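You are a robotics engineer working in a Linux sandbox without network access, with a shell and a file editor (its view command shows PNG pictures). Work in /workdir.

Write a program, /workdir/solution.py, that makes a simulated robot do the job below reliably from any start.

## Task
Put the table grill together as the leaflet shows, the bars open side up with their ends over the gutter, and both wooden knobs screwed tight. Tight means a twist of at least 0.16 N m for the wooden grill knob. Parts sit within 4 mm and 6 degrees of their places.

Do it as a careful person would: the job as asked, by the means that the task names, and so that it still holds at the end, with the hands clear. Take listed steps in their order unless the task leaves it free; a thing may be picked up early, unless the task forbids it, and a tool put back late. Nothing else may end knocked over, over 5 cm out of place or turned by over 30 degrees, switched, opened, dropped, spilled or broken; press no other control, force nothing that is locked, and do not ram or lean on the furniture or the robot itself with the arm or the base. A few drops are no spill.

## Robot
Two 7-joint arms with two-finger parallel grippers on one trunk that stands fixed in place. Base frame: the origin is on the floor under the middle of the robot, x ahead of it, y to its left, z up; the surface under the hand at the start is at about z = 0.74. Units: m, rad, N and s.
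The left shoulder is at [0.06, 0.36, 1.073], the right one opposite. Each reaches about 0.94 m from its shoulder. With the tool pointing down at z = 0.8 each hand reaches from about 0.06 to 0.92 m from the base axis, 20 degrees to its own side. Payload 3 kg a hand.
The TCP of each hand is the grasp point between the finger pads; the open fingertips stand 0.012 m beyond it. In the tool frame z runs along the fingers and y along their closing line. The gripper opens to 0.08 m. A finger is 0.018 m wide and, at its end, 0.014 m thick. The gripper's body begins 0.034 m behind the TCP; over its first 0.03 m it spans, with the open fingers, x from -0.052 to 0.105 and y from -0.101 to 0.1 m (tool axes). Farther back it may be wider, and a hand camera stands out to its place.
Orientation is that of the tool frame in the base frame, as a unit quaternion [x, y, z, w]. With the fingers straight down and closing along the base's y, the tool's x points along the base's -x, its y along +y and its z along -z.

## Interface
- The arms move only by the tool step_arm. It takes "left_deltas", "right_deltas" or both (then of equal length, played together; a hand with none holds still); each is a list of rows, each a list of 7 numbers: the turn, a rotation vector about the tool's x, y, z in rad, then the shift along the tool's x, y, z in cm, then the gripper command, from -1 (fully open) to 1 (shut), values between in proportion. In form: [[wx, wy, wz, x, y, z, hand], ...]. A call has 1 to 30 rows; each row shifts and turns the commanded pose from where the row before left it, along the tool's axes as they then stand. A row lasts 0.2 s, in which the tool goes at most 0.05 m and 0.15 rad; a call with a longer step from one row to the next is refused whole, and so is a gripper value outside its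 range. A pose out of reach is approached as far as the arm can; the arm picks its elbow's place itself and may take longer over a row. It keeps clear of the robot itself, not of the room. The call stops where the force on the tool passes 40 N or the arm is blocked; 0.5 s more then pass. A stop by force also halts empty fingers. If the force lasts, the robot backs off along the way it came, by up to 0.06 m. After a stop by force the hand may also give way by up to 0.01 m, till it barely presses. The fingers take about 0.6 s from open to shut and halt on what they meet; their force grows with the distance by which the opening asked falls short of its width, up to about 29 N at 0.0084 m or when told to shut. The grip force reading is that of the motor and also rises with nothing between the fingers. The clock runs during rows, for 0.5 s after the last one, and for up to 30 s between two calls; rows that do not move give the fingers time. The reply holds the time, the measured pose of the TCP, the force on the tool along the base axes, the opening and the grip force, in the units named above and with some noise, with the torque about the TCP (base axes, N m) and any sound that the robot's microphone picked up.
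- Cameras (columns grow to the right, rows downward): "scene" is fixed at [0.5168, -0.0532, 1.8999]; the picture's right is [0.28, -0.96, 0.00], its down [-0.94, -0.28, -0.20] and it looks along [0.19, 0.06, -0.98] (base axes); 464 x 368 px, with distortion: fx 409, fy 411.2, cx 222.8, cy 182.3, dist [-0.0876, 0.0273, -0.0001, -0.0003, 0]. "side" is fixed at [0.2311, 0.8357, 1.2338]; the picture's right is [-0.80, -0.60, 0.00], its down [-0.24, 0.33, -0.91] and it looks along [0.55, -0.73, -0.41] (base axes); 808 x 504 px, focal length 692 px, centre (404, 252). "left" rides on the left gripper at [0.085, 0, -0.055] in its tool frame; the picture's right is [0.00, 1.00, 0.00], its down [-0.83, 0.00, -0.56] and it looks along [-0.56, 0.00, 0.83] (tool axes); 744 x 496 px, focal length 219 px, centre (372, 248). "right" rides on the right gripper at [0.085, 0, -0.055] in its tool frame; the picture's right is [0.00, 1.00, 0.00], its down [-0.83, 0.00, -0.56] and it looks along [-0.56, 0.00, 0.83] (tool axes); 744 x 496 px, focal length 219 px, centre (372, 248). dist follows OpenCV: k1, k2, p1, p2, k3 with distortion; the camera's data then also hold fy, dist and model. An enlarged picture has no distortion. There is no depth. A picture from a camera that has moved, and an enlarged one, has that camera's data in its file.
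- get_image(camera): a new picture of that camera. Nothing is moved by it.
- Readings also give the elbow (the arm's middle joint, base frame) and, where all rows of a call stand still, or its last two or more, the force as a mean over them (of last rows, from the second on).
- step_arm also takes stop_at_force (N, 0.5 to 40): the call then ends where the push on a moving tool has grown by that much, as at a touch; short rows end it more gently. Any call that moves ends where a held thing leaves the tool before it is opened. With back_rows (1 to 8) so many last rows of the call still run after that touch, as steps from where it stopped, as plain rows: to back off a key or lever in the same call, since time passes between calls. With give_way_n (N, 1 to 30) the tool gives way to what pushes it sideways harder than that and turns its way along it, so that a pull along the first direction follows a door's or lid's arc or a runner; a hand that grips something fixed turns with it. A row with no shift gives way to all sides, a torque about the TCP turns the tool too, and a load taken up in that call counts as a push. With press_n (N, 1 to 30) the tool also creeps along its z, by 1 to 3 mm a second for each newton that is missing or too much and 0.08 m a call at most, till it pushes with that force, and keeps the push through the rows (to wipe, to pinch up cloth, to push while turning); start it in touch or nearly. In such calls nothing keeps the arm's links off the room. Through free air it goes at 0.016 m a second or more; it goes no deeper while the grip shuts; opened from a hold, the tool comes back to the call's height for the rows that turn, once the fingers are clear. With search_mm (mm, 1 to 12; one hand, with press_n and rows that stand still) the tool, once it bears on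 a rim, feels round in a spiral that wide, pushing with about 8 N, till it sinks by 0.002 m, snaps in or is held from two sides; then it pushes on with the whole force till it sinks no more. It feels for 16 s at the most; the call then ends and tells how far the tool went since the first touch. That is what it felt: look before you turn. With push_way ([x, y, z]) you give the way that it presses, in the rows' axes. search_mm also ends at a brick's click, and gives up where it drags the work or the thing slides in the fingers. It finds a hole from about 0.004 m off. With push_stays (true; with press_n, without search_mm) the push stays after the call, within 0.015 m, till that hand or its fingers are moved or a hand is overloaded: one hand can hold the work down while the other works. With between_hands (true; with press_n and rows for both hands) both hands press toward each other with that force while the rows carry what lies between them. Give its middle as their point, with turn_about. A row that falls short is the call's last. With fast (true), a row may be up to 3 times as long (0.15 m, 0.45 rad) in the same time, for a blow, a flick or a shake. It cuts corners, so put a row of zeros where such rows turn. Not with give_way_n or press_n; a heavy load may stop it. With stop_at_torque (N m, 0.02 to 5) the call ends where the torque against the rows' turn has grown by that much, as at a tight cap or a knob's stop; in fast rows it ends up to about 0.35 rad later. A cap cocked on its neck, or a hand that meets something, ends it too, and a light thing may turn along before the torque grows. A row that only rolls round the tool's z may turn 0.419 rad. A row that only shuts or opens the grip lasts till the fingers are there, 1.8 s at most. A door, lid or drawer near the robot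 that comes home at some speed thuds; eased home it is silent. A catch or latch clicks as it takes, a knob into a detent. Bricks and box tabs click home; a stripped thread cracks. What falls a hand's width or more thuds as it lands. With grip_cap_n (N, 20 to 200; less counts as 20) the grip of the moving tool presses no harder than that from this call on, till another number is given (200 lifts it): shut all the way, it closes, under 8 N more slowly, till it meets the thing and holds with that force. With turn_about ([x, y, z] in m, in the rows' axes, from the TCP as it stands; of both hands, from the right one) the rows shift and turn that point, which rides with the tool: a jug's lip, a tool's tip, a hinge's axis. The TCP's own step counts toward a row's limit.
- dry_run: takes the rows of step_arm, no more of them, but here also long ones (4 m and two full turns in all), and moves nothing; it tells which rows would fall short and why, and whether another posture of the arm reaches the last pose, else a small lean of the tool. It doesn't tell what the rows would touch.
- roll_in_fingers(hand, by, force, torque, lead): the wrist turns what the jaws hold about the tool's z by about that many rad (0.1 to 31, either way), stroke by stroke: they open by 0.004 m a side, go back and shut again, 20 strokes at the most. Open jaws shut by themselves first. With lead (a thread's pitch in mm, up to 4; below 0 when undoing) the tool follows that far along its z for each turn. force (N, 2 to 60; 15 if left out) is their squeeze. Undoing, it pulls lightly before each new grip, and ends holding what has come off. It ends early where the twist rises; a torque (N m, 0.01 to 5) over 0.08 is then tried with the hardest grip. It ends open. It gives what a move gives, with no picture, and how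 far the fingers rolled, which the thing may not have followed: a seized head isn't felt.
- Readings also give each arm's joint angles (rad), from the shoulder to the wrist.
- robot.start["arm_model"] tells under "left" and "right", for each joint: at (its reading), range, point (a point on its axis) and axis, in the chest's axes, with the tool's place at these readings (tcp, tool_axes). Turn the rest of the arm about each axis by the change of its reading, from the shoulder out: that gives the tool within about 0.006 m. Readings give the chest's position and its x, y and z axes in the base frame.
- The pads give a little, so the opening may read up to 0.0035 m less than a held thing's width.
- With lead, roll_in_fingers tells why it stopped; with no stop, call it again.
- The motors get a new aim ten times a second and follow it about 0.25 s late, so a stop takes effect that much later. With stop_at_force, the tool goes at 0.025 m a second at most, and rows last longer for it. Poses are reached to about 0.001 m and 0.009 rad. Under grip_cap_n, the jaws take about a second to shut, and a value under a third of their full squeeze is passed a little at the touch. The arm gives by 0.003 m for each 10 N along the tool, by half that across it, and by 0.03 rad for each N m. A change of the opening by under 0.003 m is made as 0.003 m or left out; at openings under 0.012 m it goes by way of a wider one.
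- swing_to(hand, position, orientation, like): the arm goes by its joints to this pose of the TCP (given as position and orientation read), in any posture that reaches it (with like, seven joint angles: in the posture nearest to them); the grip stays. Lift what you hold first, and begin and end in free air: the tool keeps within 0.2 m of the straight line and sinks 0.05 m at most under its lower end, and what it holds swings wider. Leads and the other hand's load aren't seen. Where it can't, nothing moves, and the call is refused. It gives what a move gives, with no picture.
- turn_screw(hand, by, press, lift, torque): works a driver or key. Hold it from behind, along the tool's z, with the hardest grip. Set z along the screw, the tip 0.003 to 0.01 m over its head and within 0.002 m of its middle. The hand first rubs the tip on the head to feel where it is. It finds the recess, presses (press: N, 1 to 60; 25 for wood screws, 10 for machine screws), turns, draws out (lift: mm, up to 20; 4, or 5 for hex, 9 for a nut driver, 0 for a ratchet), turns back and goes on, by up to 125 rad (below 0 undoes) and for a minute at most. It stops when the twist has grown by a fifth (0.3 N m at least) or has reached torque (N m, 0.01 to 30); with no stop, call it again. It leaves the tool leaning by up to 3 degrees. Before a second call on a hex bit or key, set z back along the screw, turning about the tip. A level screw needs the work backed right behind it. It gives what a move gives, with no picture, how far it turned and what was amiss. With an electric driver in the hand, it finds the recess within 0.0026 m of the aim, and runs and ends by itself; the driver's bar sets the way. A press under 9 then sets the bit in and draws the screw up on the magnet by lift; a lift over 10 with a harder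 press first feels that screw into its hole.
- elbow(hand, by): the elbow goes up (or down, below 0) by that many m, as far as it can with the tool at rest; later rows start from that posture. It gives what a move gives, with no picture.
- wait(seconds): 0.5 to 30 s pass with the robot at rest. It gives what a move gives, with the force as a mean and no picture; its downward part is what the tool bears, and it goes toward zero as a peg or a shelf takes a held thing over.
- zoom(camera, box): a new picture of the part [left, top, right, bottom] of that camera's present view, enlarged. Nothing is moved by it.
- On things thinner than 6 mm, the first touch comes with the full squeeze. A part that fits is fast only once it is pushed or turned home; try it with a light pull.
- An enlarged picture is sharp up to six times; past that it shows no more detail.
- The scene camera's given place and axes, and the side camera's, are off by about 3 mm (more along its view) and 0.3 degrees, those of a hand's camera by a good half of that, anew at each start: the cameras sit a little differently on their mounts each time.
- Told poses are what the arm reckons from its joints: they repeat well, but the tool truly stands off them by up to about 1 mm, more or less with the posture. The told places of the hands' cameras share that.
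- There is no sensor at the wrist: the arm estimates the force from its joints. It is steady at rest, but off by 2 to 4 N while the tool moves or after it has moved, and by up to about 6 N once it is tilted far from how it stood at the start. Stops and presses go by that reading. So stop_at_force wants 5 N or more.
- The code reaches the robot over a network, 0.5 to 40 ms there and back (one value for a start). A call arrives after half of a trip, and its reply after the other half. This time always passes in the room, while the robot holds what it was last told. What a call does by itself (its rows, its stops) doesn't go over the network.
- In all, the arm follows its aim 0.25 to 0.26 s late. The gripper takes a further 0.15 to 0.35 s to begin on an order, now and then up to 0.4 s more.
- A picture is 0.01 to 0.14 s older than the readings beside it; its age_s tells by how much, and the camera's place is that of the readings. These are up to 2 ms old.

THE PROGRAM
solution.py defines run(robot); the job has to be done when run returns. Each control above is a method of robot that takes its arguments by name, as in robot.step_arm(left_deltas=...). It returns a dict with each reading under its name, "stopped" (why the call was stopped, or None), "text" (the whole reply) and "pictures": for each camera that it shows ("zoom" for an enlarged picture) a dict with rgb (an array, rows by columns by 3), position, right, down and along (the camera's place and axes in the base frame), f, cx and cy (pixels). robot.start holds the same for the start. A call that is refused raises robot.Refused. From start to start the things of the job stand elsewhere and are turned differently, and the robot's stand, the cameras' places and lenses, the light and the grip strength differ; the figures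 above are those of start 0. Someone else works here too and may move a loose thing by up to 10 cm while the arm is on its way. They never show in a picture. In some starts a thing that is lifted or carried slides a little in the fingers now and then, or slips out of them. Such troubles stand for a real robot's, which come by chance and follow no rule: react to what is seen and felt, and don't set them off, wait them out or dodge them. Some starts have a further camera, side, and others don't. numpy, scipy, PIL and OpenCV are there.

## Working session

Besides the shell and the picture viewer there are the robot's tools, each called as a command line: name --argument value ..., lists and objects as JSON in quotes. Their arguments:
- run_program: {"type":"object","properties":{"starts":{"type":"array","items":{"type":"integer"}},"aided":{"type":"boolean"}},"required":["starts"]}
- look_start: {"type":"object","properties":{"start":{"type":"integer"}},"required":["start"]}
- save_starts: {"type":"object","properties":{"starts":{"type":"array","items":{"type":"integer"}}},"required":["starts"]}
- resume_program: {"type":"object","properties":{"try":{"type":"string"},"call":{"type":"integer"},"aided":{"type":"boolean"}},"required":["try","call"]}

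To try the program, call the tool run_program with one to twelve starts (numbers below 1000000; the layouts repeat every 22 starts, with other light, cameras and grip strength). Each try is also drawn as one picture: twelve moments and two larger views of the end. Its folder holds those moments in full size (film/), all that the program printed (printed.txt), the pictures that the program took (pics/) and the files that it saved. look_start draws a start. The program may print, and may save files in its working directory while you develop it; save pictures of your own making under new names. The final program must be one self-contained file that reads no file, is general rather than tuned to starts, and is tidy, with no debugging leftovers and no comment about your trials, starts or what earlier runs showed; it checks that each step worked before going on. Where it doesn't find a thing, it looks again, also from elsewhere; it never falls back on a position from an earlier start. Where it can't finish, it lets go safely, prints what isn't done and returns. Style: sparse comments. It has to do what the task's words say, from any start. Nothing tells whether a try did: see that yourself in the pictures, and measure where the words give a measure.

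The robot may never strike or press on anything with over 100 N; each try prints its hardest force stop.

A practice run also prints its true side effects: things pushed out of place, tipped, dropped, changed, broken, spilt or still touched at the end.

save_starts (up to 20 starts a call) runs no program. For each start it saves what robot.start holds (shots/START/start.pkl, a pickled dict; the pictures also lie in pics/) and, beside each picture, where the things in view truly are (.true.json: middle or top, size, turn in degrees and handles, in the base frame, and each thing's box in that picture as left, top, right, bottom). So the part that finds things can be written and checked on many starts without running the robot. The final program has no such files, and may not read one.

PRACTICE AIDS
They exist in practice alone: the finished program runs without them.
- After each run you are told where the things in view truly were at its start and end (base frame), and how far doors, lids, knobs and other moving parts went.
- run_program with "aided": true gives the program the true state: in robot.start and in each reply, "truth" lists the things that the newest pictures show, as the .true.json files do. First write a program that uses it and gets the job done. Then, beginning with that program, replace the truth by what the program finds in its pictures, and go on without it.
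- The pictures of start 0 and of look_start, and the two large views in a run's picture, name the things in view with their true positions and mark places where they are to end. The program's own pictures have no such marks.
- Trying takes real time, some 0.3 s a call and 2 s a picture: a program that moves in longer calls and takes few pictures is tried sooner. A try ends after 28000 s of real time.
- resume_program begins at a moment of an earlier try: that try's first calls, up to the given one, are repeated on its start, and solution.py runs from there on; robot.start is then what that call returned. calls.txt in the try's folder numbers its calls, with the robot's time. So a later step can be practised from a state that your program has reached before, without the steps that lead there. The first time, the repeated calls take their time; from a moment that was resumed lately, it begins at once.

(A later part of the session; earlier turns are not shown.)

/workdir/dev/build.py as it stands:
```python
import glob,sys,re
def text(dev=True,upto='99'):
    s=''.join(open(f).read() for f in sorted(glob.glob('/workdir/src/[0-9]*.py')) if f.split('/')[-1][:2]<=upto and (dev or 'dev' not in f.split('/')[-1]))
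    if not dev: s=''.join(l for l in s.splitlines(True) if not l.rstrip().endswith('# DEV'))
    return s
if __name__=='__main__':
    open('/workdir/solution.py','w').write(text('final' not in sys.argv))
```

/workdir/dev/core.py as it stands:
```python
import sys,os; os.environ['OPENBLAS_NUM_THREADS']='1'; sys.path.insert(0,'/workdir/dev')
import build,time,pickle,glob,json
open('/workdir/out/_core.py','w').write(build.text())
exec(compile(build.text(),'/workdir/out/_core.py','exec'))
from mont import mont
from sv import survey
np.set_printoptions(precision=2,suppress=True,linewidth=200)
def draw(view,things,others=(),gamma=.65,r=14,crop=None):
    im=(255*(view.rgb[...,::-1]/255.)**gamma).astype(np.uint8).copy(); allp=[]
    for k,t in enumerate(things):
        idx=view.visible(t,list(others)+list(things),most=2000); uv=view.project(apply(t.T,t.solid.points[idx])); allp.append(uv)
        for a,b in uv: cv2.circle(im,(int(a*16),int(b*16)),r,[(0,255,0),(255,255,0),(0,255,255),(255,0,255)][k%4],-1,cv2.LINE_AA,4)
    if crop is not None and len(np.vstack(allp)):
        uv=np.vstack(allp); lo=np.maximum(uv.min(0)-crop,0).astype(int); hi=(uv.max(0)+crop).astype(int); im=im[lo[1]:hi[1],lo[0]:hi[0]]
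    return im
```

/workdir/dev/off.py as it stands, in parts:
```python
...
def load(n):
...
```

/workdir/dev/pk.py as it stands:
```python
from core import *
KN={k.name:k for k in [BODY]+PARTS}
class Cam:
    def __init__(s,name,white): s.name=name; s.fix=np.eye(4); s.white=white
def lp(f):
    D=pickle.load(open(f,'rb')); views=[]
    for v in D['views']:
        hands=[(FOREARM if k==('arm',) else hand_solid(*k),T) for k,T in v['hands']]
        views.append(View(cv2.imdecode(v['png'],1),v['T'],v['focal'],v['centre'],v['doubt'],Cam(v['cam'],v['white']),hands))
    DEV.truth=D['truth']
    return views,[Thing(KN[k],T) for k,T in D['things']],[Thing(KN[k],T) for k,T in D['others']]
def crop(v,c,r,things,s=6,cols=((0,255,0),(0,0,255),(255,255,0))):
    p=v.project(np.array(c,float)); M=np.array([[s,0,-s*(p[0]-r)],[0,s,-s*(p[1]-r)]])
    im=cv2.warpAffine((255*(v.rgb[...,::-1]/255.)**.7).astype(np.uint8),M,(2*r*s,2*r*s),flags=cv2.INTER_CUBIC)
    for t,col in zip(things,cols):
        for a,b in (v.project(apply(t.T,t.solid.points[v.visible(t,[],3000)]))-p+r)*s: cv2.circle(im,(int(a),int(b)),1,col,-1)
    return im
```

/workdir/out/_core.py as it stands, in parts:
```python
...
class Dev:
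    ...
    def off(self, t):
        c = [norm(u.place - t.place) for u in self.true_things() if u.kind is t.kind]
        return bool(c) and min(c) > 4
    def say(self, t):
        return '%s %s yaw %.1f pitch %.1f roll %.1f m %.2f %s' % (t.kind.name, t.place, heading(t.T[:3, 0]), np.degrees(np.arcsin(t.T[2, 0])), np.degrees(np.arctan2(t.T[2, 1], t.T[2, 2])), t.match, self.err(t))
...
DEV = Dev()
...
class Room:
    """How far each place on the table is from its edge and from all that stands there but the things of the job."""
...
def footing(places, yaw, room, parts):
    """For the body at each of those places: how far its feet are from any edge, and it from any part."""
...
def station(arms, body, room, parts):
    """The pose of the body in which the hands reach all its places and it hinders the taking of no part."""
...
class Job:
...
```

```bash
cd /workdir/dev && python3 - <<'EOF'
from pk import *
L=json.load(open('first.json')); print(L['2'],L['17'])
for f in L['2']:
    V,T,O=lp(f)
    print(f,[DEV.say(t) for t in T if DEV.off(t)], len(T))
EOF
grep -n "body way" ../runs/0{1,2}*_start{2,24,46}/log.txt | tail
```

```text
['../runs/020_start24/d030_survey.pkl', '../runs/020_start24/d161_survey.pkl', '../runs/020_start24/d199_survey.pkl', '../runs/020_start24/d353_survey.pkl'] ['../runs/022_start39/d029_survey.pkl', '../runs/022_start39/d081_survey.pkl', '../runs/022_start39/d137_survey.pkl', '../runs/022_start39/d557_survey.pkl']
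../runs/020_start24/d030_survey.pkl ['bar [580.41 535.33 754.14] yaw 91.5 pitch 1.0 roll 2.4 m 0.00 err[-0.59 -0.67  6.14] 1'] 16
../runs/020_start24/d161_survey.pkl [] 16
../runs/020_start24/d199_survey.pkl [] 16
../runs/020_start24/d353_survey.pkl [] 16
../runs/017_start2/log.txt:10:[28 24s] body way ((692 76 -90) (630 70 -90)) ([-141.5  -42.    78. ] [141.5  42.   78. ])
../runs/018_start24/log.txt:10:[27 23s] body way ((691 76 -90) (630 70 -90)) ([-141.5  -42.    78. ] [141.5  42.   78. ])
../runs/018_start24/log.txt:228:[417 602s] body way ((632 70 -90) (610 -150 -90)) ([-141.5   42.    78. ] [162.  -0.  63.])
../runs/018_start24/log.txt:244:[466 688s] body way ((612 -126 -89) (640 -50 -90)) ([-141.5   42.    78. ] [162.  -0.  63.])
../runs/018_start24/log.txt:407:[719 1068s] body way ((638 -56 -89) (660 60 -90)) ([-141.5   42.    78. ] [162.  -0.  63.])grep: ../runs/01*_start46/log.txt: No such file or directory
grep: ../runs/02*_start2/log.txt: No such file or directory
grep: ../runs/02*_start46/log.txt: No such file or directory
```

```bash
cd /workdir/dev && grep -n "body way\|TROUBLE" ../runs/020_start24/log.txt | head; python3 - <<'EOF'
from pk import *
class R:
    def __init__(s,n): s.start=pickle.load(open(f'../shots/{n}/start.pkl','rb'))
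V,T,O=lp('../runs/020_start24/d030_survey.pkl')
for t in T: print(DEV.say(t))
job=Job(R(2)); room=Room(V[0],T)
print(station(job.rig.arms,T[0],room,T[1:])[:3,3])
for p in ((630,70),(640,30),(610,-160),(650,0)):
    print(p,footing(np.array([[*p,740.]]),-90,room,T[1:]))
EOF
cp room.png m.png
```

```text
81:[133 662s] !!!!!!!! TROUBLE the fingers did not get round the bar
101:[171 728s] !!!!!!!! TROUBLE the fingers did not get round the bar
body [631.85  71.   740.02] yaw -90.4 pitch 0.0 roll 0.0 m 0.00 err[-0.65  0.    0.02] 0
brick [632.44 165.5  772.52] yaw -0.4 pitch 0.0 roll 0.0 m 0.00 err[-0.56  1.5   0.52] 0
brick [631.27 -23.49 772.52] yaw -0.4 pitch 0.0 roll 0.0 m 0.00 err[-0.73  1.51  0.52] 0
brick [632.05 102.5  772.52] yaw -0.4 pitch 0.0 roll 0.0 m 0.00 err[-0.95 -0.5   0.52] 1
brick [631.66  39.5  772.52] yaw -0.4 pitch 0.0 roll 0.0 m 0.00 err[0.66 0.5  0.52] 0
bearer [703.85  70.56 817.02] yaw -90.4 pitch 0.0 roll 0.0 m 0.00 err[-0.15 -0.44  0.02] 0
bearer [559.85  71.45 811.02] yaw -90.4 pitch 0.0 roll 0.0 m 0.00 err[-0.15  0.45  0.02] 0
gutter [528.35  71.65 797.02] yaw -90.4 pitch 0.0 roll 0.0 m 0.00 err[-1.65 -1.35  0.02] 0
bar [624.8  -33.95 827.42] yaw -0.4 pitch 2.4 roll 0.0 m 0.00 err[-0.2   0.05 -0.58] 2
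bar [816.18 465.55 771.61] yaw 1.1 pitch -0.3 roll 72.6 m 0.00 err[0.18 0.55 1.61] 0
knob [652.83 341.24 768.07] yaw -29.8 pitch 0.5 roll 1.4 m 0.00 err[-0.17  0.24  1.07] 90
bar [812.48 535.5  766.17] yaw 1.0 pitch -0.1 roll 0.1 m 0.00 err[-0.52  0.5   0.17] 0
knob [655.23 528.4  768.1 ] yaw 154.3 pitch 0.4 roll -0.2 m 0.00 err[-0.77  0.4   1.1 ] 90
bar [814.41 421.44 766.51] yaw -179.0 pitch 0.2 roll 0.3 m 0.00 err[-0.59  0.44  0.51] 0
bar [814.91 383.07 767.55] yaw -179.2 pitch -0.3 roll 1.5 m 0.00 err[-0.09  0.07  1.55] 0
bar [580.41 535.33 754.14] yaw 91.5 pitch 1.0 roll 2.4 m 0.00 err[-0.59 -0.67  6.14] 1
[ 610.   -160.    740.02]
(630, 70) [-113.41]
(640, 30) [-122.68]
(610, -160) [-78.09]
(650, 0) [-122.62]
```

View /workdir/dev/m.png

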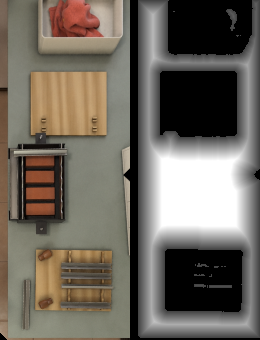

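```bash
cd /workdir/dev && python3 build.py && cp -r ../src ../out/src_025 && cat stat.py
```

```text
import sys,re,glob,numpy as np,collections
D=collections.defaultdict(list)
for f in sum([glob.glob(f'/workdir/runs/{a}*/log.txt') for a in sys.argv[1:]],[]):
    kind=None
    for l in open(f):
        m=re.search(r'== fill (\w+)',l)
        if m: kind=m[1]
        m=re.search(r'\]\s+(seen|held|left|survey)?\s*(\w+) \[.*? m ([\d.]+) (?:err\[(.*?)\])?',l)
        if m:
            D[(m[1] or '',m[2],'m')].append(float(m[3]))
            if m[4]: D[(m[1] or '',m[2],'err')].append(np.linalg.norm(np.array(m[4].split(),float)))
        m=re.search(r'miss \(([\d.]+) ([\d.]+)\)',l)
        if m: D[('miss',kind,'mm')].append(float(m[1])); D[('miss',kind,'deg')].append(float(m[2]))
        m=re.search(r'slid \[(.*?)\]',l)
        if m and 'held' in l: v=np.array(m[1].split(),float); D[('slid',kind,'mm')].append(np.linalg.norm(v[:3])); D[('slid',kind,'deg')].append(np.linalg.norm(v[3:]))
        m=re.search(r'shut ([\d.]+)',l)
        if m: D[('shut',kind,'')].append(float(m[1]))
for k in sorted(D,key=str): print(' '.join(map(str,k)).ljust(22),len(D[k]),np.percentile(D[k],[0,5,50,95,100]).round(2))
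```

run_program --starts '[60,53,68,70,86,83,71,78,80,73,87,84]' --aided true

```text
start 60: the program ran to its end; ended at 1376 s after 773 calls; force stops 0; side effects: none; picture: runs/025_start60/film.png
truly, at the start (base frame, m): table grill body middle [0.712, -0.117, 0.781], turned -92.0 degrees; grill bar middle [0.805, 0.342, 0.766], turned -89.0 degrees; grill bar middle [0.806, 0.304, 0.766], turned -89.0 degrees; grill bar middle [0.806, 0.266, 0.766], turned -89.0 degrees; grill bar middle [0.807, 0.228, 0.766], turned -89.0 degrees; grill bar middle [0.808, 0.19, 0.766], turned -89.0 degrees; grill bar middle [0.808, 0.152, 0.766], turned -89.0 degrees; notched bearer middle [0.75, -0.355, 0.766], turned 0.0 degrees; notched bearer middle [0.75, -0.392, 0.766], turned 0.0 degrees; grease gutter middle [0.75, -0.44, 0.762], turned 0.0 degrees; fire brick middle [0.678, -0.494, 0.763], turned -90.0 degrees; fire brick middle [0.678, -0.558, 0.763], turned -90.0 degrees; fire brick middle [0.896, -0.263, 0.752], turned -161.0 degrees; fire brick middle [0.822, -0.558, 0.763], turned -90.0 degrees; wooden grill knob middle [0.546, 0.222, 0.756], turned 48.0 degrees; wooden grill knob middle [0.631, 0.137, 0.767], turned 61.0 degrees
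truly, at the end (base frame, m): table grill body middle [0.614, -0.081, 0.781], turned -90.0 degrees; grill bar middle [0.625, -0.019, 0.828], turned -90.0 degrees; grill bar middle [0.624, 0.023, 0.828], turned -90.0 degrees; grill bar middle [0.625, -0.061, 0.828], turned 90.0 degrees; grill bar middle [0.625, -0.103, 0.828], turned 90.0 degrees; grill bar middle [0.625, -0.145, 0.828], turned 90.0 degrees; grill bar middle [0.623, -0.186, 0.828], turned -90.0 degrees; notched bearer middle [0.559, -0.081, 0.811], turned 90.0 degrees; notched bearer middle [0.703, -0.082, 0.817], turned 90.0 degrees; grease gutter middle [0.526, -0.081, 0.797], turned 90.0 degrees; fire brick middle [0.63, -0.177, 0.772], turned -90.0 degrees; fire brick middle [0.631, 0.015, 0.772], turned -90.0 degrees; fire brick middle [0.63, -0.049, 0.772], turned -90.0 degrees; fire brick middle [0.631, -0.114, 0.772], turned -90.0 degrees; wooden grill knob middle [0.631, -0.254, 0.828], turned 123.0 degrees; wooden grill knob middle [0.631, 0.092, 0.828], turned -113.0 degrees
there is no room to take the brick so
the gutter is not where it was

start 53: the program ran to its end; ended at 1208 s after 645 calls; force stops 0; side effects: none; picture: runs/025_start53/film.png
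truly, at the start (base frame, m): table grill body middle [0.727, 0.004, 0.781], turned 178.0 degrees; grill bar middle [0.805, 0.436, 0.766], turned -86.0 degrees; grill bar middle [0.808, 0.398, 0.766], turned -86.0 degrees; grill bar middle [0.81, 0.36, 0.766], turned -86.0 degrees; grill bar middle [0.813, 0.322, 0.766], turned -86.0 degrees; grill bar middle [0.816, 0.284, 0.766], turned -86.0 degrees; grill bar middle [0.818, 0.246, 0.766], turned -86.0 degrees; notched bearer middle [0.75, -0.255, 0.766], turned 0.0 degrees; notched bearer middle [0.75, -0.292, 0.766], turned 0.0 degrees; grease gutter middle [0.75, -0.34, 0.762], turned 0.0 degrees; fire brick middle [0.678, -0.394, 0.763], turned -90.0 degrees; fire brick middle [0.678, -0.458, 0.763], turned -90.0 degrees; fire brick middle [0.822, -0.394, 0.763], turned -90.0 degrees; fire brick middle [0.822, -0.458, 0.763], turned -90.0 degrees; wooden grill knob middle [0.59, 0.358, 0.756], turned 61.0 degrees; wooden grill knob middle [0.625, 0.288, 0.767], turned -179.0 degrees
truly, at the end (base frame, m): table grill body middle [0.643, -0.01, 0.781], turned -91.0 degrees; grill bar middle [0.656, 0.052, 0.828], turned -91.0 degrees; grill bar middle [0.656, 0.094, 0.828], turned -91.0 degrees; grill bar middle [0.656, 0.01, 0.828], turned 89.0 degrees; grill bar middle [0.655, -0.032, 0.828], turned 89.0 degrees; grill bar middle [0.654, -0.074, 0.828], turned 89.0 degrees; grill bar middle [0.652, -0.116, 0.828], turned -91.0 degrees; notched bearer middle [0.589, -0.009, 0.811], turned 89.0 degrees; notched bearer middle [0.733, -0.012, 0.817], turned 89.0 degrees; grease gutter middle [0.556, -0.007, 0.797], turned 89.0 degrees; fire brick middle [0.658, -0.107, 0.772], turned -91.0 degrees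; fire brick middle [0.659, -0.043, 0.772], turned -91.0 degrees; fire brick middle [0.662, 0.084, 0.772], turned -91.0 degrees; fire brick middle [0.661, 0.02, 0.772], turned -92.0 degrees; wooden grill knob middle [0.665, 0.162, 0.828], turned 98.0 degrees; wooden grill knob middle [0.657, -0.184, 0.828], turned -180.0 degrees

start 68: the program ran to its end; ended at 1143 s after 625 calls; force stops 0; side effects: none; picture: runs/025_start68/film.png
truly, at the start (base frame, m): table grill body middle [0.675, 0.076, 0.781], turned -90.0 degrees; grill bar middle [0.813, 0.535, 0.766], turned -89.0 degrees; grill bar middle [0.581, 0.536, 0.748], turned -178.0 degrees; grill bar middle [0.814, 0.459, 0.766], turned -89.0 degrees; grill bar middle [0.815, 0.421, 0.766], turned -89.0 degrees; grill bar middle [0.815, 0.383, 0.766], turned -89.0 degrees; grill bar middle [0.816, 0.345, 0.766], turned -89.0 degrees; notched bearer middle [0.75, -0.155, 0.766], turned 0.0 degrees; notched bearer middle [0.75, -0.192, 0.766], turned 0.0 degrees; grease gutter middle [0.75, -0.24, 0.762], turned 0.0 degrees; fire brick middle [0.678, -0.294, 0.763], turned -90.0 degrees; fire brick middle [0.678, -0.358, 0.763], turned -90.0 degrees; fire brick middle [0.822, -0.294, 0.763], turned -90.0 degrees; fire brick middle [0.822, -0.358, 0.763], turned -90.0 degrees; wooden grill knob middle [0.652, 0.52, 0.767], turned -26.0 degrees; wooden grill knob middle [0.648, 0.333, 0.767], turned 150.0 degrees
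truly, at the end (base frame, m): table grill body middle [0.615, 0.07, 0.781], turned -90.0 degrees; grill bar middle [0.627, 0.132, 0.828], turned -90.0 degrees; grill bar middle [0.626, 0.174, 0.828], turned -90.0 degrees; grill bar middle [0.625, 0.006, 0.828], turned -90.0 degrees; grill bar middle [0.625, 0.048, 0.828], turned -90.0 degrees; grill bar middle [0.626, 0.09, 0.828], turned -90.0 degrees; grill bar middle [0.627, -0.036, 0.828], turned -90.0 degrees; notched bearer middle [0.56, 0.069, 0.811], turned 90.0 degrees; notched bearer middle [0.705, 0.07, 0.817], turned 90.0 degrees; grease gutter middle [0.53, 0.069, 0.797], turned 90.0 degrees; fire brick middle [0.632, 0.165, 0.772], turned -90.0 degrees; fire brick middle [0.632, 0.037, 0.772], turned -90.0 degrees; fire brick middle [0.632, -0.026, 0.772], turned -90.0 degrees; fire brick middle [0.632, 0.101, 0.772], turned -90.0 degrees; wooden grill knob middle [0.632, 0.243, 0.828], turned 110.0 degrees; wooden grill knob middle [0.633, -0.103, 0.828], turned -169.0 degrees

start 70: the program ran to its end; ended at 2114 s after 1473 calls; force stops 0; side effects: none; picture: runs/025_start70/film.png
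truly, at the start (base frame, m): table grill body middle [0.703, -0.124, 0.781], turned -90.0 degrees; grill bar middle [0.585, 0.327, 0.748], turned 170.0 degrees; grill bar middle [0.799, 0.294, 0.766], turned -89.0 degrees; grill bar middle [0.799, 0.256, 0.766], turned -89.0 degrees; grill bar middle [0.8, 0.218, 0.766], turned -89.0 degrees; grill bar middle [0.8, 0.18, 0.766], turned -89.0 degrees; grill bar middle [0.801, 0.142, 0.766], turned -89.0 degrees; notched bearer middle [0.75, -0.355, 0.766], turned 0.0 degrees; notched bearer middle [0.75, -0.392, 0.766], turned 0.0 degrees; grease gutter middle [0.75, -0.44, 0.762], turned 0.0 degrees; fire brick middle [0.678, -0.494, 0.763], turned -90.0 degrees; fire brick middle [0.678, -0.558, 0.763], turned -90.0 degrees; fire brick middle [0.822, -0.494, 0.763], turned -90.0 degrees; fire brick middle [0.822, -0.558, 0.763], turned -90.0 degrees; wooden grill knob middle [0.828, 0.345, 0.767], turned 79.0 degrees; wooden grill knob middle [0.659, 0.196, 0.767], turned -90.0 degrees
truly, at the end (base frame, m): table grill body middle [0.614, -0.073, 0.781], turned -90.0 degrees; grill bar middle [0.624, -0.01, 0.828], turned 90.0 degrees; grill bar middle [0.8, 0.293, 0.766], turned -89.0 degrees; grill bar middle [0.625, -0.052, 0.828], turned 90.0 degrees; grill bar middle [0.625, -0.094, 0.828], turned 90.0 degrees; grill bar middle [0.625, -0.136, 0.828], turned 90.0 degrees; grill bar middle [0.625, -0.178, 0.828], turned -90.0 degrees; notched bearer middle [0.559, -0.073, 0.811], turned 90.0 degrees; notched bearer middle [0.703, -0.073, 0.817], turned 90.0 degrees; grease gutter middle [0.528, -0.073, 0.797], turned 90.0 degrees; fire brick middle [0.631, -0.169, 0.772], turned -90.0 degrees; fire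 brick middle [0.631, -0.104, 0.772], turned -90.0 degrees; fire brick middle [0.631, 0.023, 0.772], turned -90.0 degrees; fire brick middle [0.629, -0.04, 0.772], turned -90.0 degrees; wooden grill knob middle [0.816, 0.347, 0.767], turned 171.0 degrees; wooden grill knob middle [0.648, 0.196, 0.767], turned 180.0 degrees
the fingers did not get round the bar
stopped in row 5 (left hand): the held thing left the tool; the commanded pose is now the measured one
the fingers did not get round the bar
no bar can be taken
no bar can be taken
no bar can be taken
no bar can be taken
no bar can be taken
no bar can be taken
no bar can be taken
Not done: 1 x bar, 2 x knob

start 86: the program ran to its end; ended at 1116 s after 593 calls; force stops 0; side effects: none; picture: runs/025_start86/film.png
truly, at the start (base frame, m): table grill body middle [0.735, -0.054, 0.781], turned -85.0 degrees; grill bar middle [0.795, 0.38, 0.766], turned -90.0 degrees; grill bar middle [0.795, 0.342, 0.766], turned -90.0 degrees; grill bar middle [0.568, 0.315, 0.748], turned 4.0 degrees; grill bar middle [0.795, 0.266, 0.766], turned -90.0 degrees; grill bar middle [0.795, 0.228, 0.766], turned -90.0 degrees; grill bar middle [0.795, 0.19, 0.766], turned -90.0 degrees; notched bearer middle [0.742, -0.312, 0.766], turned 0.0 degrees; notched bearer middle [0.742, -0.349, 0.766], turned 0.0 degrees; grease gutter middle [0.852, -0.38, 0.762], turned -179.0 degrees; fire brick middle [0.67, -0.451, 0.763], turned -90.0 degrees; fire brick middle [0.67, -0.515, 0.763], turned -90.0 degrees; fire brick middle [0.814, -0.451, 0.763], turned -90.0 degrees; fire brick middle [0.814, -0.515, 0.763], turned -90.0 degrees; wooden grill knob middle [0.657, 0.311, 0.767], turned -30.0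 degrees; wooden grill knob middle [0.645, 0.196, 0.767], turned 6.0 degrees
truly, at the end (base frame, m): table grill body middle [0.624, -0.051, 0.781], turned -90.0 degrees; grill bar middle [0.636, 0.011, 0.828], turned -90.0 degrees; grill bar middle [0.635, -0.03, 0.828], turned 90.0 degrees; grill bar middle [0.635, 0.054, 0.828], turned -90.0 degrees; grill bar middle [0.635, -0.157, 0.828], turned -90.0 degrees; grill bar middle [0.634, -0.114, 0.828], turned -90.0 degrees; grill bar middle [0.634, -0.073, 0.828], turned -90.0 degrees; notched bearer middle [0.713, -0.051, 0.817], turned 90.0 degrees; notched bearer middle [0.57, -0.051, 0.811], turned 90.0 degrees; grease gutter middle [0.537, -0.049, 0.797], turned -90.0 degrees; fire brick middle [0.642, -0.144, 0.772], turned -90.0 degrees; fire brick middle [0.641, -0.082, 0.772], turned -89.0 degrees; fire brick middle [0.641, 0.043, 0.772], turned -90.0 degrees; fire brick middle [0.641, -0.019, 0.772], turned -90.0 degrees; wooden grill knob middle [0.641, -0.224, 0.828], turned 168.0 degrees; wooden grill knob middle [0.641, 0.122, 0.828], turned -54.0 degrees

start 83: the program ran to its end; ended at 1053 s after 560 calls; force stops 0; side effects: none; picture: runs/025_start83/film.png
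truly, at the start (base frame, m): table grill body middle [0.733, -0.007, 0.781], turned -93.0 degrees; grill bar middle [0.845, 0.43, 0.766], turned -90.0 degrees; grill bar middle [0.845, 0.392, 0.766], turned -90.0 degrees; grill bar middle [0.845, 0.354, 0.766], turned -90.0 degrees; grill bar middle [0.845, 0.316, 0.766], turned -90.0 degrees; grill bar middle [0.845, 0.278, 0.766], turned -90.0 degrees; grill bar middle [0.845, 0.24, 0.766], turned -90.0 degrees; notched bearer middle [0.8, -0.255, 0.766], turned 0.0 degrees; notched bearer middle [0.8, -0.292, 0.766], turned 0.0 degrees; grease gutter middle [0.8, -0.34, 0.762], turned 0.0 degrees; fire brick middle [0.728, -0.394, 0.763], turned -90.0 degrees; fire brick middle [0.641, -0.457, 0.762], turned -86.0 degrees; fire brick middle [0.872, -0.394, 0.763], turned -90.0 degrees; fire brick middle [0.872, -0.458, 0.763], turned -90.0 degrees; wooden grill knob middle [0.685, 0.361, 0.767], turned 23.0 degrees; wooden grill knob middle [0.691, 0.25, 0.767], turned -53.0 degrees
truly, at the end (base frame, m): table grill body middle [0.664, -0.019, 0.781], turned -90.0 degrees; grill bar middle [0.676, 0.043, 0.828], turned -90.0 degrees; grill bar middle [0.675, 0.085, 0.828], turned -90.0 degrees; grill bar middle [0.676, 0.001, 0.828], turned 90.0 degrees; grill bar middle [0.676, -0.041, 0.828], turned 90.0 degrees; grill bar middle [0.676, -0.083, 0.828], turned 90.0 degrees; grill bar middle [0.676, -0.125, 0.828], turned -90.0 degrees; notched bearer middle [0.753, -0.021, 0.817], turned 90.0 degrees; notched bearer middle [0.61, -0.02, 0.811], turned 90.0 degrees; grease gutter middle [0.579, -0.019, 0.797], turned 90.0 degrees; fire brick middle [0.681, -0.112, 0.772], turned -90.0 degrees; fire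 brick middle [0.681, -0.049, 0.772], turned -90.0 degrees; fire brick middle [0.682, 0.075, 0.772], turned -91.0 degrees; fire brick middle [0.681, 0.013, 0.772], turned -91.0 degrees; wooden grill knob middle [0.683, 0.154, 0.828], turned 110.0 degrees; wooden grill knob middle [0.68, -0.192, 0.828], turned 169.0 degrees

start 71: the program ran to its end; ended at 1075 s after 574 calls; force stops 0; side effects: none; picture: runs/025_start71/film.png
truly, at the start (base frame, m): table grill body middle [0.701, -0.061, 0.781], turned -82.0 degrees; grill bar middle [0.795, 0.38, 0.766], turned -90.0 degrees; grill bar middle [0.795, 0.342, 0.766], turned -90.0 degrees; grill bar middle [0.795, 0.304, 0.766], turned -90.0 degrees; grill bar middle [0.795, 0.266, 0.766], turned -90.0 degrees; grill bar middle [0.795, 0.228, 0.766], turned -90.0 degrees; grill bar middle [0.795, 0.19, 0.766], turned -90.0 degrees; notched bearer middle [0.75, -0.305, 0.766], turned 0.0 degrees; notched bearer middle [0.75, -0.342, 0.766], turned 0.0 degrees; grease gutter middle [0.75, -0.39, 0.762], turned 0.0 degrees; fire brick middle [0.678, -0.444, 0.763], turned -90.0 degrees; fire brick middle [0.678, -0.508, 0.763], turned -90.0 degrees; fire brick middle [0.822, -0.444, 0.763], turned -90.0 degrees; fire brick middle [0.822, -0.508, 0.763], turned -90.0 degrees; wooden grill knob middle [0.566, 0.329, 0.756], turned 3.0 degrees; wooden grill knob middle [0.647, 0.203, 0.767], turned -40.0 degrees
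truly, at the end (base frame, m): table grill body middle [0.626, -0.051, 0.781], turned -90.0 degrees; grill bar middle [0.636, 0.011, 0.828], turned -90.0 degrees; grill bar middle [0.636, 0.053, 0.828], turned -90.0 degrees; grill bar middle [0.635, -0.031, 0.828], turned 90.0 degrees; grill bar middle [0.635, -0.073, 0.828], turned 90.0 degrees; grill bar middle [0.636, -0.115, 0.828], turned 90.0 degrees; grill bar middle [0.636, -0.157, 0.828], turned -90.0 degrees; notched bearer middle [0.571, -0.052, 0.811], turned 90.0 degrees; notched bearer middle [0.715, -0.052, 0.817], turned 90.0 degrees; grease gutter middle [0.54, -0.051, 0.797], turned 90.0 degrees; fire brick middle [0.643, -0.145, 0.772], turned -90.0 degrees; fire brick middle [0.642, -0.083, 0.772], turned -90.0 degrees; fire brick middle [0.642, 0.042, 0.772], turned -90.0 degrees; fire brick middle [0.642, -0.02, 0.772], turned -90.0 degrees; wooden grill knob middle [0.643, 0.122, 0.828], turned 49.0 degrees; wooden grill knob middle [0.643, -0.224, 0.828], turned -153.0 degrees

start 78: the program ran to its end; ended at 1218 s after 798 calls; force stops 2, the hardest at 40 N; side effects: none; picture: runs/025_start78/film.png
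truly, at the start (base frame, m): table grill body middle [0.738, 0.041, 0.781], turned -1.0 degrees; grill bar middle [0.796, 0.442, 0.766], turned -102.0 degrees; grill bar middle [0.788, 0.404, 0.766], turned -102.0 degrees; grill bar middle [0.78, 0.367, 0.766], turned -102.0 degrees; grill bar middle [0.772, 0.33, 0.766], turned -102.0 degrees; grill bar middle [0.764, 0.293, 0.766], turned -102.0 degrees; grill bar middle [0.756, 0.256, 0.766], turned -102.0 degrees; notched bearer middle [0.726, -0.257, 0.766], turned 0.0 degrees; notched bearer middle [0.726, -0.294, 0.766], turned 0.0 degrees; grease gutter middle [0.727, -0.342, 0.762], turned 0.0 degrees; fire brick middle [0.655, -0.396, 0.763], turned -90.0 degrees; fire brick middle [0.655, -0.46, 0.763], turned -90.0 degrees; fire brick middle [0.799, -0.396, 0.763], turned -90.0 degrees; fire brick middle [0.799, -0.46, 0.763], turned -90.0 degrees; wooden grill knob middle [0.581, 0.439, 0.76], turned 108.0 degrees; wooden grill knob middle [0.608, 0.18, 0.756], turned 92.0 degrees
truly, at the end (base frame, m): table grill body middle [0.622, -0.05, 0.781], turned -90.0 degrees; grill bar middle [0.632, 0.012, 0.828], turned -90.0 degrees; grill bar middle [0.633, -0.03, 0.828], turned 90.0 degrees; grill bar middle [0.633, -0.072, 0.828], turned 90.0 degrees; grill bar middle [0.772, 0.327, 0.77], turned -102.0 degrees; grill bar middle [0.632, -0.114, 0.828], turned 90.0 degrees; grill bar middle [0.634, -0.156, 0.828], turned -90.0 degrees; notched bearer middle [0.712, -0.05, 0.817], turned 90.0 degrees; notched bearer middle [0.567, -0.052, 0.811], turned 90.0 degrees; grease gutter middle [0.536, -0.051, 0.797], turned 90.0 degrees; fire brick middle [0.64, -0.146, 0.772], turned -90.0 degrees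; fire brick middle [0.639, -0.083, 0.772], turned -90.0 degrees; fire brick middle [0.639, 0.046, 0.772], turned -90.0 degrees; fire brick middle [0.638, -0.019, 0.772], turned -90.0 degrees; wooden grill knob middle [0.581, 0.439, 0.76], turned 105.0 degrees; wooden grill knob middle [0.608, 0.18, 0.756], turned 92.0 degrees
the body did not follow
the body did not follow
stopped in row 5 (left hand): the held thing left the tool; the commanded pose is now the measured one
no bar is in sight
no bar is in sight
no bar is in sight
no bar is in sight
no bar is in sight
no bar is in sight
no bar is in sight
no bar is in sight
no bar is in sight
Not done: 1 x bar, 2 x knob

start 80: the program ran to its end; ended at 1231 s after 613 calls; force stops 0; side effects: none; picture: runs/025_start80/film.png
truly, at the start (base frame, m): table grill body middle [0.77, 0.033, 0.781], turned 178.0 degrees; grill bar middle [0.833, 0.484, 0.766], turned -87.0 degrees; grill bar middle [0.835, 0.446, 0.766], turned -87.0 degrees; grill bar middle [0.837, 0.408, 0.766], turned -87.0 degrees; grill bar middle [0.839, 0.37, 0.766], turned -87.0 degrees; grill bar middle [0.841, 0.332, 0.766], turned -87.0 degrees; grill bar middle [0.844, 0.294, 0.766], turned -87.0 degrees; notched bearer middle [0.8, -0.205, 0.766], turned 0.0 degrees; notched bearer middle [0.8, -0.242, 0.766], turned 0.0 degrees; grease gutter middle [0.8, -0.29, 0.762], turned 0.0 degrees; fire brick middle [0.728, -0.344, 0.763], turned -90.0 degrees; fire brick middle [0.728, -0.408, 0.763], turned -90.0 degrees; fire brick middle [0.872, -0.344, 0.763], turned -90.0 degrees; fire brick middle [0.872, -0.408, 0.763], turned -90.0 degrees; wooden grill knob middle [0.641, 0.475, 0.767], turned 28.0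 degrees; wooden grill knob middle [0.694, 0.209, 0.756], turned -86.0 degrees
truly, at the end (base frame, m): table grill body middle [0.663, -0.001, 0.781], turned -91.0 degrees; grill bar middle [0.675, 0.103, 0.828], turned -91.0 degrees; grill bar middle [0.674, 0.061, 0.828], turned 89.0 degrees; grill bar middle [0.674, 0.019, 0.828], turned 89.0 degrees; grill bar middle [0.673, -0.023, 0.828], turned 89.0 degrees; grill bar middle [0.673, -0.065, 0.828], turned 89.0 degrees; grill bar middle [0.672, -0.107, 0.828], turned -91.0 degrees; notched bearer middle [0.752, -0.003, 0.817], turned 89.0 degrees; notched bearer middle [0.607, -0.001, 0.811], turned 89.0 degrees; grease gutter middle [0.577, 0.001, 0.797], turned 89.0 degrees; fire brick middle [0.678, -0.097, 0.772], turned -91.0 degrees; fire brick middle [0.679, -0.032, 0.772], turned -90.0 degrees; fire brick middle [0.68, 0.093, 0.772], turned -91.0 degrees; fire brick middle [0.68, 0.031, 0.772], turned -91.0 degrees; wooden grill knob middle [0.678, -0.174, 0.828], turned -176.0 degrees; wooden grill knob middle [0.682, 0.172, 0.828], turned 128.0 degrees

start 73: the program ran to its end; ended at 1129 s after 595 calls; force stops 0; side effects: none; picture: runs/025_start73/film.png
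truly, at the start (base frame, m): table grill body middle [0.803, 0.035, 0.781], turned 88.0 degrees; grill bar middle [0.837, 0.491, 0.766], turned -91.0 degrees; grill bar middle [0.837, 0.453, 0.766], turned -91.0 degrees; grill bar middle [0.836, 0.415, 0.766], turned -91.0 degrees; grill bar middle [0.835, 0.377, 0.766], turned -91.0 degrees; grill bar middle [0.834, 0.339, 0.766], turned -91.0 degrees; grill bar middle [0.834, 0.301, 0.766], turned -91.0 degrees; notched bearer middle [0.8, -0.205, 0.766], turned 0.0 degrees; notched bearer middle [0.8, -0.242, 0.766], turned 0.0 degrees; grease gutter middle [0.8, -0.29, 0.762], turned 0.0 degrees; fire brick middle [0.728, -0.344, 0.763], turned -90.0 degrees; fire brick middle [0.728, -0.408, 0.763], turned -90.0 degrees; fire brick middle [0.872, -0.344, 0.763], turned -90.0 degrees; fire brick middle [0.872, -0.408, 0.763], turned -90.0 degrees; wooden grill knob middle [0.626, 0.263, 0.756], turned -109.0 degrees; wooden grill knob middle [0.657, 0.339, 0.767], turned -123.0 degrees
truly, at the end (base frame, m): table grill body middle [0.679, 0.011, 0.781], turned 90.0 degrees; grill bar middle [0.668, 0.115, 0.828], turned -91.0 degrees; grill bar middle [0.669, 0.074, 0.828], turned 89.0 degrees; grill bar middle [0.668, 0.031, 0.828], turned 89.0 degrees; grill bar middle [0.667, -0.011, 0.828], turned 89.0 degrees; grill bar middle [0.667, -0.053, 0.828], turned 89.0 degrees; grill bar middle [0.668, -0.095, 0.828], turned -90.0 degrees; notched bearer middle [0.733, 0.01, 0.811], turned 90.0 degrees; notched bearer middle [0.589, 0.011, 0.817], turned 90.0 degrees; grease gutter middle [0.765, 0.01, 0.797], turned 89.0 degrees; fire brick middle [0.661, -0.085, 0.772], turned -90.0 degrees; fire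 brick middle [0.661, -0.022, 0.772], turned -90.0 degrees; fire brick middle [0.662, 0.107, 0.772], turned -90.0 degrees; fire brick middle [0.662, 0.043, 0.772], turned -90.0 degrees; wooden grill knob middle [0.663, 0.184, 0.828], turned -85.0 degrees; wooden grill knob middle [0.661, -0.162, 0.828], turned 144.0 degrees
the brick is not where it was

start 87: the program ran to its end; ended at 1231 s after 627 calls; force stops 0; side effects: none; picture: runs/025_start87/film.png
truly, at the start (base frame, m): table grill body middle [0.746, -0.063, 0.781], turned -42.0 degrees; grill bar middle [0.813, 0.39, 0.766], turned -86.0 degrees; grill bar middle [0.816, 0.352, 0.766], turned -86.0 degrees; grill bar middle [0.819, 0.314, 0.766], turned -86.0 degrees; grill bar middle [0.822, 0.276, 0.766], turned -86.0 degrees; grill bar middle [0.825, 0.238, 0.766], turned -86.0 degrees; grill bar middle [0.827, 0.2, 0.766], turned -86.0 degrees; notched bearer middle [0.8, -0.305, 0.766], turned 0.0 degrees; notched bearer middle [0.8, -0.342, 0.766], turned 0.0 degrees; grease gutter middle [0.8, -0.39, 0.762], turned 0.0 degrees; fire brick middle [0.728, -0.444, 0.763], turned -90.0 degrees; fire brick middle [0.728, -0.508, 0.763], turned -90.0 degrees; fire brick middle [0.872, -0.444, 0.763], turned -90.0 degrees; fire brick middle [0.872, -0.508, 0.763], turned -90.0 degrees; wooden grill knob middle [0.635, 0.288, 0.767], turned -171.0 degrees; wooden grill knob middle [0.65, 0.18, 0.767], turned 178.0 degrees
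truly, at the end (base frame, m): table grill body middle [0.663, -0.02, 0.781], turned -90.0 degrees; grill bar middle [0.673, 0.085, 0.828], turned -90.0 degrees; grill bar middle [0.674, 0.043, 0.828], turned 90.0 degrees; grill bar middle [0.673, 0.001, 0.828], turned 90.0 degrees; grill bar middle [0.674, -0.041, 0.828], turned 90.0 degrees; grill bar middle [0.675, -0.083, 0.828], turned 90.0 degrees; grill bar middle [0.675, -0.125, 0.828], turned -90.0 degrees; notched bearer middle [0.752, -0.02, 0.817], turned 90.0 degrees; notched bearer middle [0.608, -0.02, 0.811], turned 90.0 degrees; grease gutter middle [0.576, -0.021, 0.797], turned 90.0 degrees; fire brick middle [0.68, -0.116, 0.772], turned -90.0 degrees; fire brick middle [0.679, -0.053, 0.772], turned -90.0 degrees; fire brick middle [0.679, 0.076, 0.772], turned -90.0 degrees; fire brick middle [0.679, 0.011, 0.772], turned -89.0 degrees; wooden grill knob middle [0.681, -0.193, 0.828], turned -134.0 degrees; wooden grill knob middle [0.679, 0.153, 0.828], turned -44.0 degrees

start 84: the program ran to its end; ended at 1167 s after 608 calls; force stops 0; side effects: none; picture: runs/025_start84/film.png
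truly, at the start (base frame, m): table grill body middle [0.771, -0.019, 0.781], turned -93.0 degrees; grill bar middle [0.866, 0.431, 0.766], turned -95.0 degrees; grill bar middle [0.863, 0.393, 0.766], turned -95.0 degrees; grill bar middle [0.86, 0.355, 0.766], turned -95.0 degrees; grill bar middle [0.857, 0.317, 0.766], turned -95.0 degrees; grill bar middle [0.854, 0.279, 0.766], turned -95.0 degrees; grill bar middle [0.85, 0.241, 0.766], turned -95.0 degrees; notched bearer middle [0.8, -0.255, 0.766], turned 0.0 degrees; notched bearer middle [0.8, -0.292, 0.766], turned 0.0 degrees; grease gutter middle [0.8, -0.34, 0.762], turned 0.0 degrees; fire brick middle [0.728, -0.394, 0.763], turned -90.0 degrees; fire brick middle [0.728, -0.458, 0.763], turned -90.0 degrees; fire brick middle [0.872, -0.394, 0.763], turned -90.0 degrees; fire brick middle [0.872, -0.458, 0.763], turned -90.0 degrees; wooden grill knob middle [0.696, 0.418, 0.767], turned -19.0 degrees; wooden grill knob middle [0.665, 0.264, 0.767], turned 37.0 degrees
truly, at the end (base frame, m): table grill body middle [0.666, -0.019, 0.781], turned -90.0 degrees; grill bar middle [0.677, 0.085, 0.828], turned -90.0 degrees; grill bar middle [0.674, 0.043, 0.828], turned 90.0 degrees; grill bar middle [0.677, 0.001, 0.828], turned 90.0 degrees; grill bar middle [0.676, -0.041, 0.828], turned 90.0 degrees; grill bar middle [0.677, -0.083, 0.828], turned 90.0 degrees; grill bar middle [0.676, -0.125, 0.828], turned -90.0 degrees; notched bearer middle [0.611, -0.019, 0.811], turned 90.0 degrees; notched bearer middle [0.755, -0.02, 0.817], turned 90.0 degrees; grease gutter middle [0.58, -0.02, 0.797], turned 90.0 degrees; fire brick middle [0.682, -0.114, 0.772], turned -90.0 degrees; fire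 brick middle [0.682, -0.052, 0.772], turned -90.0 degrees; fire brick middle [0.683, 0.077, 0.772], turned -90.0 degrees; fire brick middle [0.683, 0.012, 0.772], turned -90.0 degrees; wooden grill knob middle [0.683, -0.192, 0.828], turned -141.0 degrees; wooden grill knob middle [0.683, 0.154, 0.828], turned 15.0 degrees
```

```bash
cd /workdir/runs && awk '/== fill bar/{n++} n>=4' 025_start70/log.txt | grep -v "review\|   body\|swung" | cut -c1-230 | head -90
```

```text
[332 420s] == fill bar [21.  -6.4 87.4]
[332 420s] plan 2.89 left [800.8 218.2 767. ] [ 0.  10.9 13.6] [-0.  0. -1.]
[337 435s]   seen bar [801.1 217.7 766.9] yaw -179.2 pitch 0.4 roll 0.3 m 0.59 err[ 1.1 -0.3  0.9] 0
[339 436s]   seen bar [800.8 217.7 766.9] yaw -179.2 pitch 0.2 roll 0.4 m 0.61 err[ 0.8 -0.3  0.9] 0
[343 442s]   down -0.36 [-0.3  0.4 -0.4] [ 0.5  0.1 -0.5] 8.90
[344 443s]   shut 2.60 41.20 [1.2 2.2 2.2]
[351 454s]   held bar [625.7 -92.7 861.4] yaw 0.2 pitch 2.2 roll 2.7 m 0.53 err[0.7 0.3 0.4] 2 slid [-0.  -1.   0.2  2.5 -0.3 -0. ]
[355 463s]   lowered (0 0) 0.76 [-1.1  0.4  0.8] [ 0.7 -1.8  3.8]
[358 463s]   held bar [625.1 -92.7 829.3] yaw -0.1 pitch 2.3 roll 0.1 m 0.51 err[0.1 0.3 1.3] 2 slid [ 0.   0.1 -0.4  0.  -0.   0. ]
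[358 463s]   before -0.61
[363 468s]   left bar [625.2 -93.7 828.7] yaw 0.1 pitch 2.4 roll -0.4 m 0.47 err[0.2 0.3 0.7] 2 miss (0.72 0.25) [-0.2 -0.5  0.5]
[363 468s] == fill bar [-21.   -6.4  87.4]
[363 468s] plan 2.90 left [800.1 256.  766.7] [ 0.  10.9 13.6] [-0.  0. -1.]
[367 478s]   seen bar [800.3 255.7 766.9] yaw -179.2 pitch 0.3 roll -0.3 m 0.58 err[ 1.3 -0.3  0.9] 0
[369 480s]   seen bar [800.3 255.8 766.6] yaw -179.2 pitch 0.2 roll -0.2 m 0.61 err[ 1.3 -0.2  0.6] 0
[371 484s]   down -0.03 [ 0.   0.2 -0. ] [-0.8 -0.5  0.7] 7.00
[372 485s]   shut 2.60 41.20 [ 0.1 -0.5  2.3]
[379 496s]   held bar [626.2 -50.4 862.8] yaw -0.4 pitch 2.2 roll 2.9 m 0.55 err[0.2 0.6 0.8] 2 slid [-0.1 -1.1 -0.6  2.9 -0.4  0. ]
[383 505s]   lowered (0 0) 1.31 [-0.8  0.6  1.3] [ 0.5 -0.8  2.9]
[386 505s]   held bar [625.5 -50.6 829.8] yaw -0.1 pitch 2.3 roll -0.8 m 0.53 err[0.5 0.4 0.8] 2 slid [ 0.1  0.2 -0.1 -0.5 -0.1 -0.1]
[386 505s]   before -0.81
[391 510s]   left bar [626.  -51.9 827.9] yaw 0.1 pitch 2.4 roll 0.5 m 0.51 err[ 1.   0.1 -0.1] 2 miss (0.64 0.24) [ 0.2 -0.5 -0.3]
[391 510s] == fill bar [-63.   -6.4  87.4]
[391 510s] plan 4.18 left [584.8 327.2 746.5] [-0.  10.9 13.6] [ 0.  0. -1.]
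[395 523s]   seen bar [585.9 327.2 749.4] yaw 80.4 pitch -0.3 roll 0.2 m 0.56 err[0.9 0.2 1.4] 1
[397 525s]   seen bar [586.  327.3 749.6] yaw 80.4 pitch -0.3 roll 0.0 m 0.58 err[1.  0.3 1.6] 1
[400 530s]   down -0.68 [-0.  -0.2 -0.7] [ 0.7 -0.5 -0.3] 8.90
[401 531s]   shut 2.20 40.70 [-0.3  0.4  0.4]
[407 537s]   held bar [625.7  -8.5 863.2] yaw 0.4 pitch 3.0 roll -0.8 m 0.51 err[ 0.7 -0.5  1.2] 3 slid [-0.1  0.8  0.4  0.7 -0.2 -0.1]
[411 546s]   lowered (0 0) 1.25 [-1.   0.1  1.3] [-0.4 -1.6  2.2]
[414 546s]   held bar [624.6  -9.6 829. ] yaw 0.3 pitch 2.0 roll 1.7 m 0.44 err[ 1.6 -0.6  1. ] 2 slid [-0.  -0.2  0.5 -1.2  0.5 -0. ]
[414 546s]   before -0.09
[419 551s]   left bar [624.3 -10.2 827.9] yaw 0.1 pitch 2.5 roll -2.5 m 0.50 err[ 0.3 -0.2 -0.1] 3 miss (1.31 1.31) [-0.9 -0.9 -0.1]
[419 551s] == fill bar [-105.    -6.4   87.4]
[419 551s] plan 6.16 left [799.6 294.1 766.2] [ 0.  10.9 13.6] [-0.  0. -1.]
[422 557s]   seen bar [799.9 293.5 766.9] yaw -179.2 pitch 0.4 roll -0.5 m 0.57 err[ 0.9 -0.5  0.9] 0
[424 558s]   seen bar [799.9 293.5 767. ] yaw -179.2 pitch 0.2 roll -0.4 m 0.60 err[ 0.9 -0.5  1. ] 0
[427 563s]   down 0.39 [ 0.6 -0.2  0.4] [0.6 0.2 0.3] 8.50
[428 564s]   shut 2.20 40.70 [0.7 0.9 0.4]
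[429 566s]    ! step_arm stopped in row 5 (left hand): the held thing left the tool | 
[429 566s] !!!!!!!! TROUBLE stopped in row 5 (left hand): the held thing left the tool; the commanded pose is now the measured one
[462 592s] survey body [631.7 -72.7 740.3] yaw -90.0 pitch -0.0 roll 0.1 m 0.42 err[0.2 0.3 0.3] 0
[462 592s]   weighed bar [801.3 293.5 774. ] yaw -179.1 pitch 0.4 roll 60.4 m 0.34 err[1.3 2.5 4. ] 0 0.49 -> bar [801.  290.9 771.1] yaw -179.3 pitch 0.1 roll 37.4 m 0.47 err[ 1.  -0.1  1.1] 0 0.62
[462 592s]   parts (4 2 1 6 2)
[462 592s] == fill bar [-105.    -6.4   87.4]
[462 592s] plan 8.88 left [801.  290.9 771.1] [ 0.  13.1  7.3] [-0.  -0.7 -0.7]
[467 627s]   seen bar [801.4 290.5 770.3] yaw -179.1 pitch 0.2 roll 36.8 m 0.68 err[ 1.4 -0.5  0.3] 0
[469 628s]   seen bar [801.2 290.6 770.2] yaw -179.2 pitch 0.0 roll 36.9 m 0.69 err[ 1.2 -0.4  0.2] 0
[471 632s]   down 0.13 [ 0.5 -0.6  0.1] [ 0.1 -1.1  1.7] 12.60
[472 633s]   shut 5.20 41.20 [ 0.1 -1.1  1.7]
[472 633s] !!!!!!!! TROUBLE the fingers did not get round the bar
[505 660s] survey body [631.7 -72.8 740.2] yaw -90.0 pitch -0.0 roll 0.0 m 0.42 err[0.2 0.2 0.2] 0
[505 660s]   parts (4 2 1 6 2)
[505 660s] == fill bar [-105.    -6.4   87.4]
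[505 660s] shove 9.51 4.43 (left [ -0.9  -0.5  -0.   -0.5   0.9   0.    0.    0.   -1.  799.6 293.8 787.3] [  0.2 -15.    0. ])
[510 686s]    ! step_arm stopped in row 20 (left hand): the force on the tool changed by as much as was asked | 
[511 688s]   shoved [  0.2 -15.    0. ] [-0.1  1.1  4.7]
[541 712s] survey body [631.7 -72.8 740.5] yaw -90.0 pitch 0.0 roll 0.0 m 0.43 err[0.2 0.2 0.5] 0
[541 712s]   parts (4 2 1 6 2)
[541 712s] shove 9.48 4.41 (left [ -0.9  -0.5  -0.   -0.5   0.9   0.    0.    0.   -1.  799.5 293.8 787. ] [  0.2 -15.    0. ])
[546 738s]    ! step_arm stopped in row 21 (left hand): the force on the tool changed by as much as was asked | 
[547 740s]   shoved [  0.2 -15.    0. ] [0.1 0.  1.3]
[577 764s] survey body [631.6 -72.8 740.5] yaw -90.0 pitch 0.0 roll 0.0 m 0.41 err[0.1 0.2 0.5] 0
[577 764s]   weighed bar [798.7 294.4 768. ] yaw 1.0 pitch -1.1 roll 9.8 m 0.35 err[ 0.7 -1.6 -2. ] 1 0.50 -> bar [798.7 296.2 769.5] yaw 0.7 pitch 0.4 roll 39.5 m 0.47 err[ 0.7  0.2 -0.5] 0 0.62
[577 764s]   parts (4 2 1 6 2)
[577 764s] shove 13.64 6.92 (left [ -0.9  -0.5  -0.   -0.5   0.9   0.    0.    0.   -1.  798.7 296.2 796. ] [  0.2 -15.    0. ])
[582 807s]    ! step_arm stopped in row 21 (left hand): the force on the tool changed by as much as was asked | 
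[583 809s]   shoved [  0.2 -15.    0. ] [-0.1  4.7  8.8]
[613 832s] survey body [631.7 -72.7 740.6] yaw -90.0 pitch 0.0 roll 0.0 m 0.43 err[0.2 0.3 0.6] 0
[613 832s]   parts (4 2 1 6 2)
[613 832s] !!!!!!!! TROUBLE no bar can be taken
[647 872s] survey body [631.7 -72.8 740.6] yaw -90.0 pitch 0.0 roll 0.0 m 0.42 err[0.2 0.2 0.6] 0
[647 872s]   parts (4 2 1 6 2)
[647 872s] == fill bar [-105.    -6.4   87.4]
[647 872s] shove 9.62 4.52 (left [ -0.9  -0.5  -0.   -0.5   0.9   0.    0.    0.   -1.  798.4 293.6 787.2] [  0.2 -15.    0. ])
[652 898s]    ! step_arm stopped in row 21 (left hand): the force on the tool changed by as much as was asked | 
[653 900s]   shoved [  0.2 -15.    0. ] [-0.4  3.9  6.5]
[683 924s] survey body [631.6 -72.8 740.3] yaw -90.0 pitch 0.0 roll 0.0 m 0.43 err[0.1 0.2 0.3] 0
[683 924s]   parts (4 2 1 6 2)
[683 924s] shove 9.50 4.42 (left [ -0.9  -0.5  -0.   -0.5   0.9   0.    0.    0.   -1.  798.8 293.9 786.9] [  0.2 -15.    0. ])
[688 950s]    ! step_arm stopped in row 23 (left hand): the force on the tool changed by as much as was asked | 
[689 952s]   shoved [  0.2 -15.    0. ] [-0.5  3.2  5.9]
[719 976s] survey body [631.6 -72.7 740.1] yaw -90.0 pitch 0.0 roll 0.0 m 0.43 err[0.1 0.3 0.1] 0
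[719 976s]   weighed bar [798.8 294.6 768.7] yaw -179.2 pitch 0.4 roll -9.0 m 0.37 err[ 0.8 -1.4 -1.3] 0 0.52 -> bar [798.9 296.5 769.1] yaw -179.3 pitch 0.1 roll -41.4 m 0.45 err[ 0.9  0.5 -0.9] 0 0.59
[719 976s]   parts (4 2 1 6 2)
[719 976s] shove 14.82 6.72 (left [ -0.9  -0.5  -0.   -0.5   0.9   0.    0.    0.   -1.  798.9 296.5 795.6] [  0.2 -15.    0. ])
[724 1019s]    ! step_arm stopped in row 20 (left hand): the force on the tool changed by as much as was asked | 
[725 1021s]   shoved [  0.2 -15.    0. ] [1.  5.4 6.4]
[755 1045s] survey body [631.7 -72.8 740.2] yaw -90.0 pitch 0.0 roll -0.0 m 0.42 err[0.2 0.2 0.2] 0
[755 1045s]   parts (4 2 1 6 2)
```

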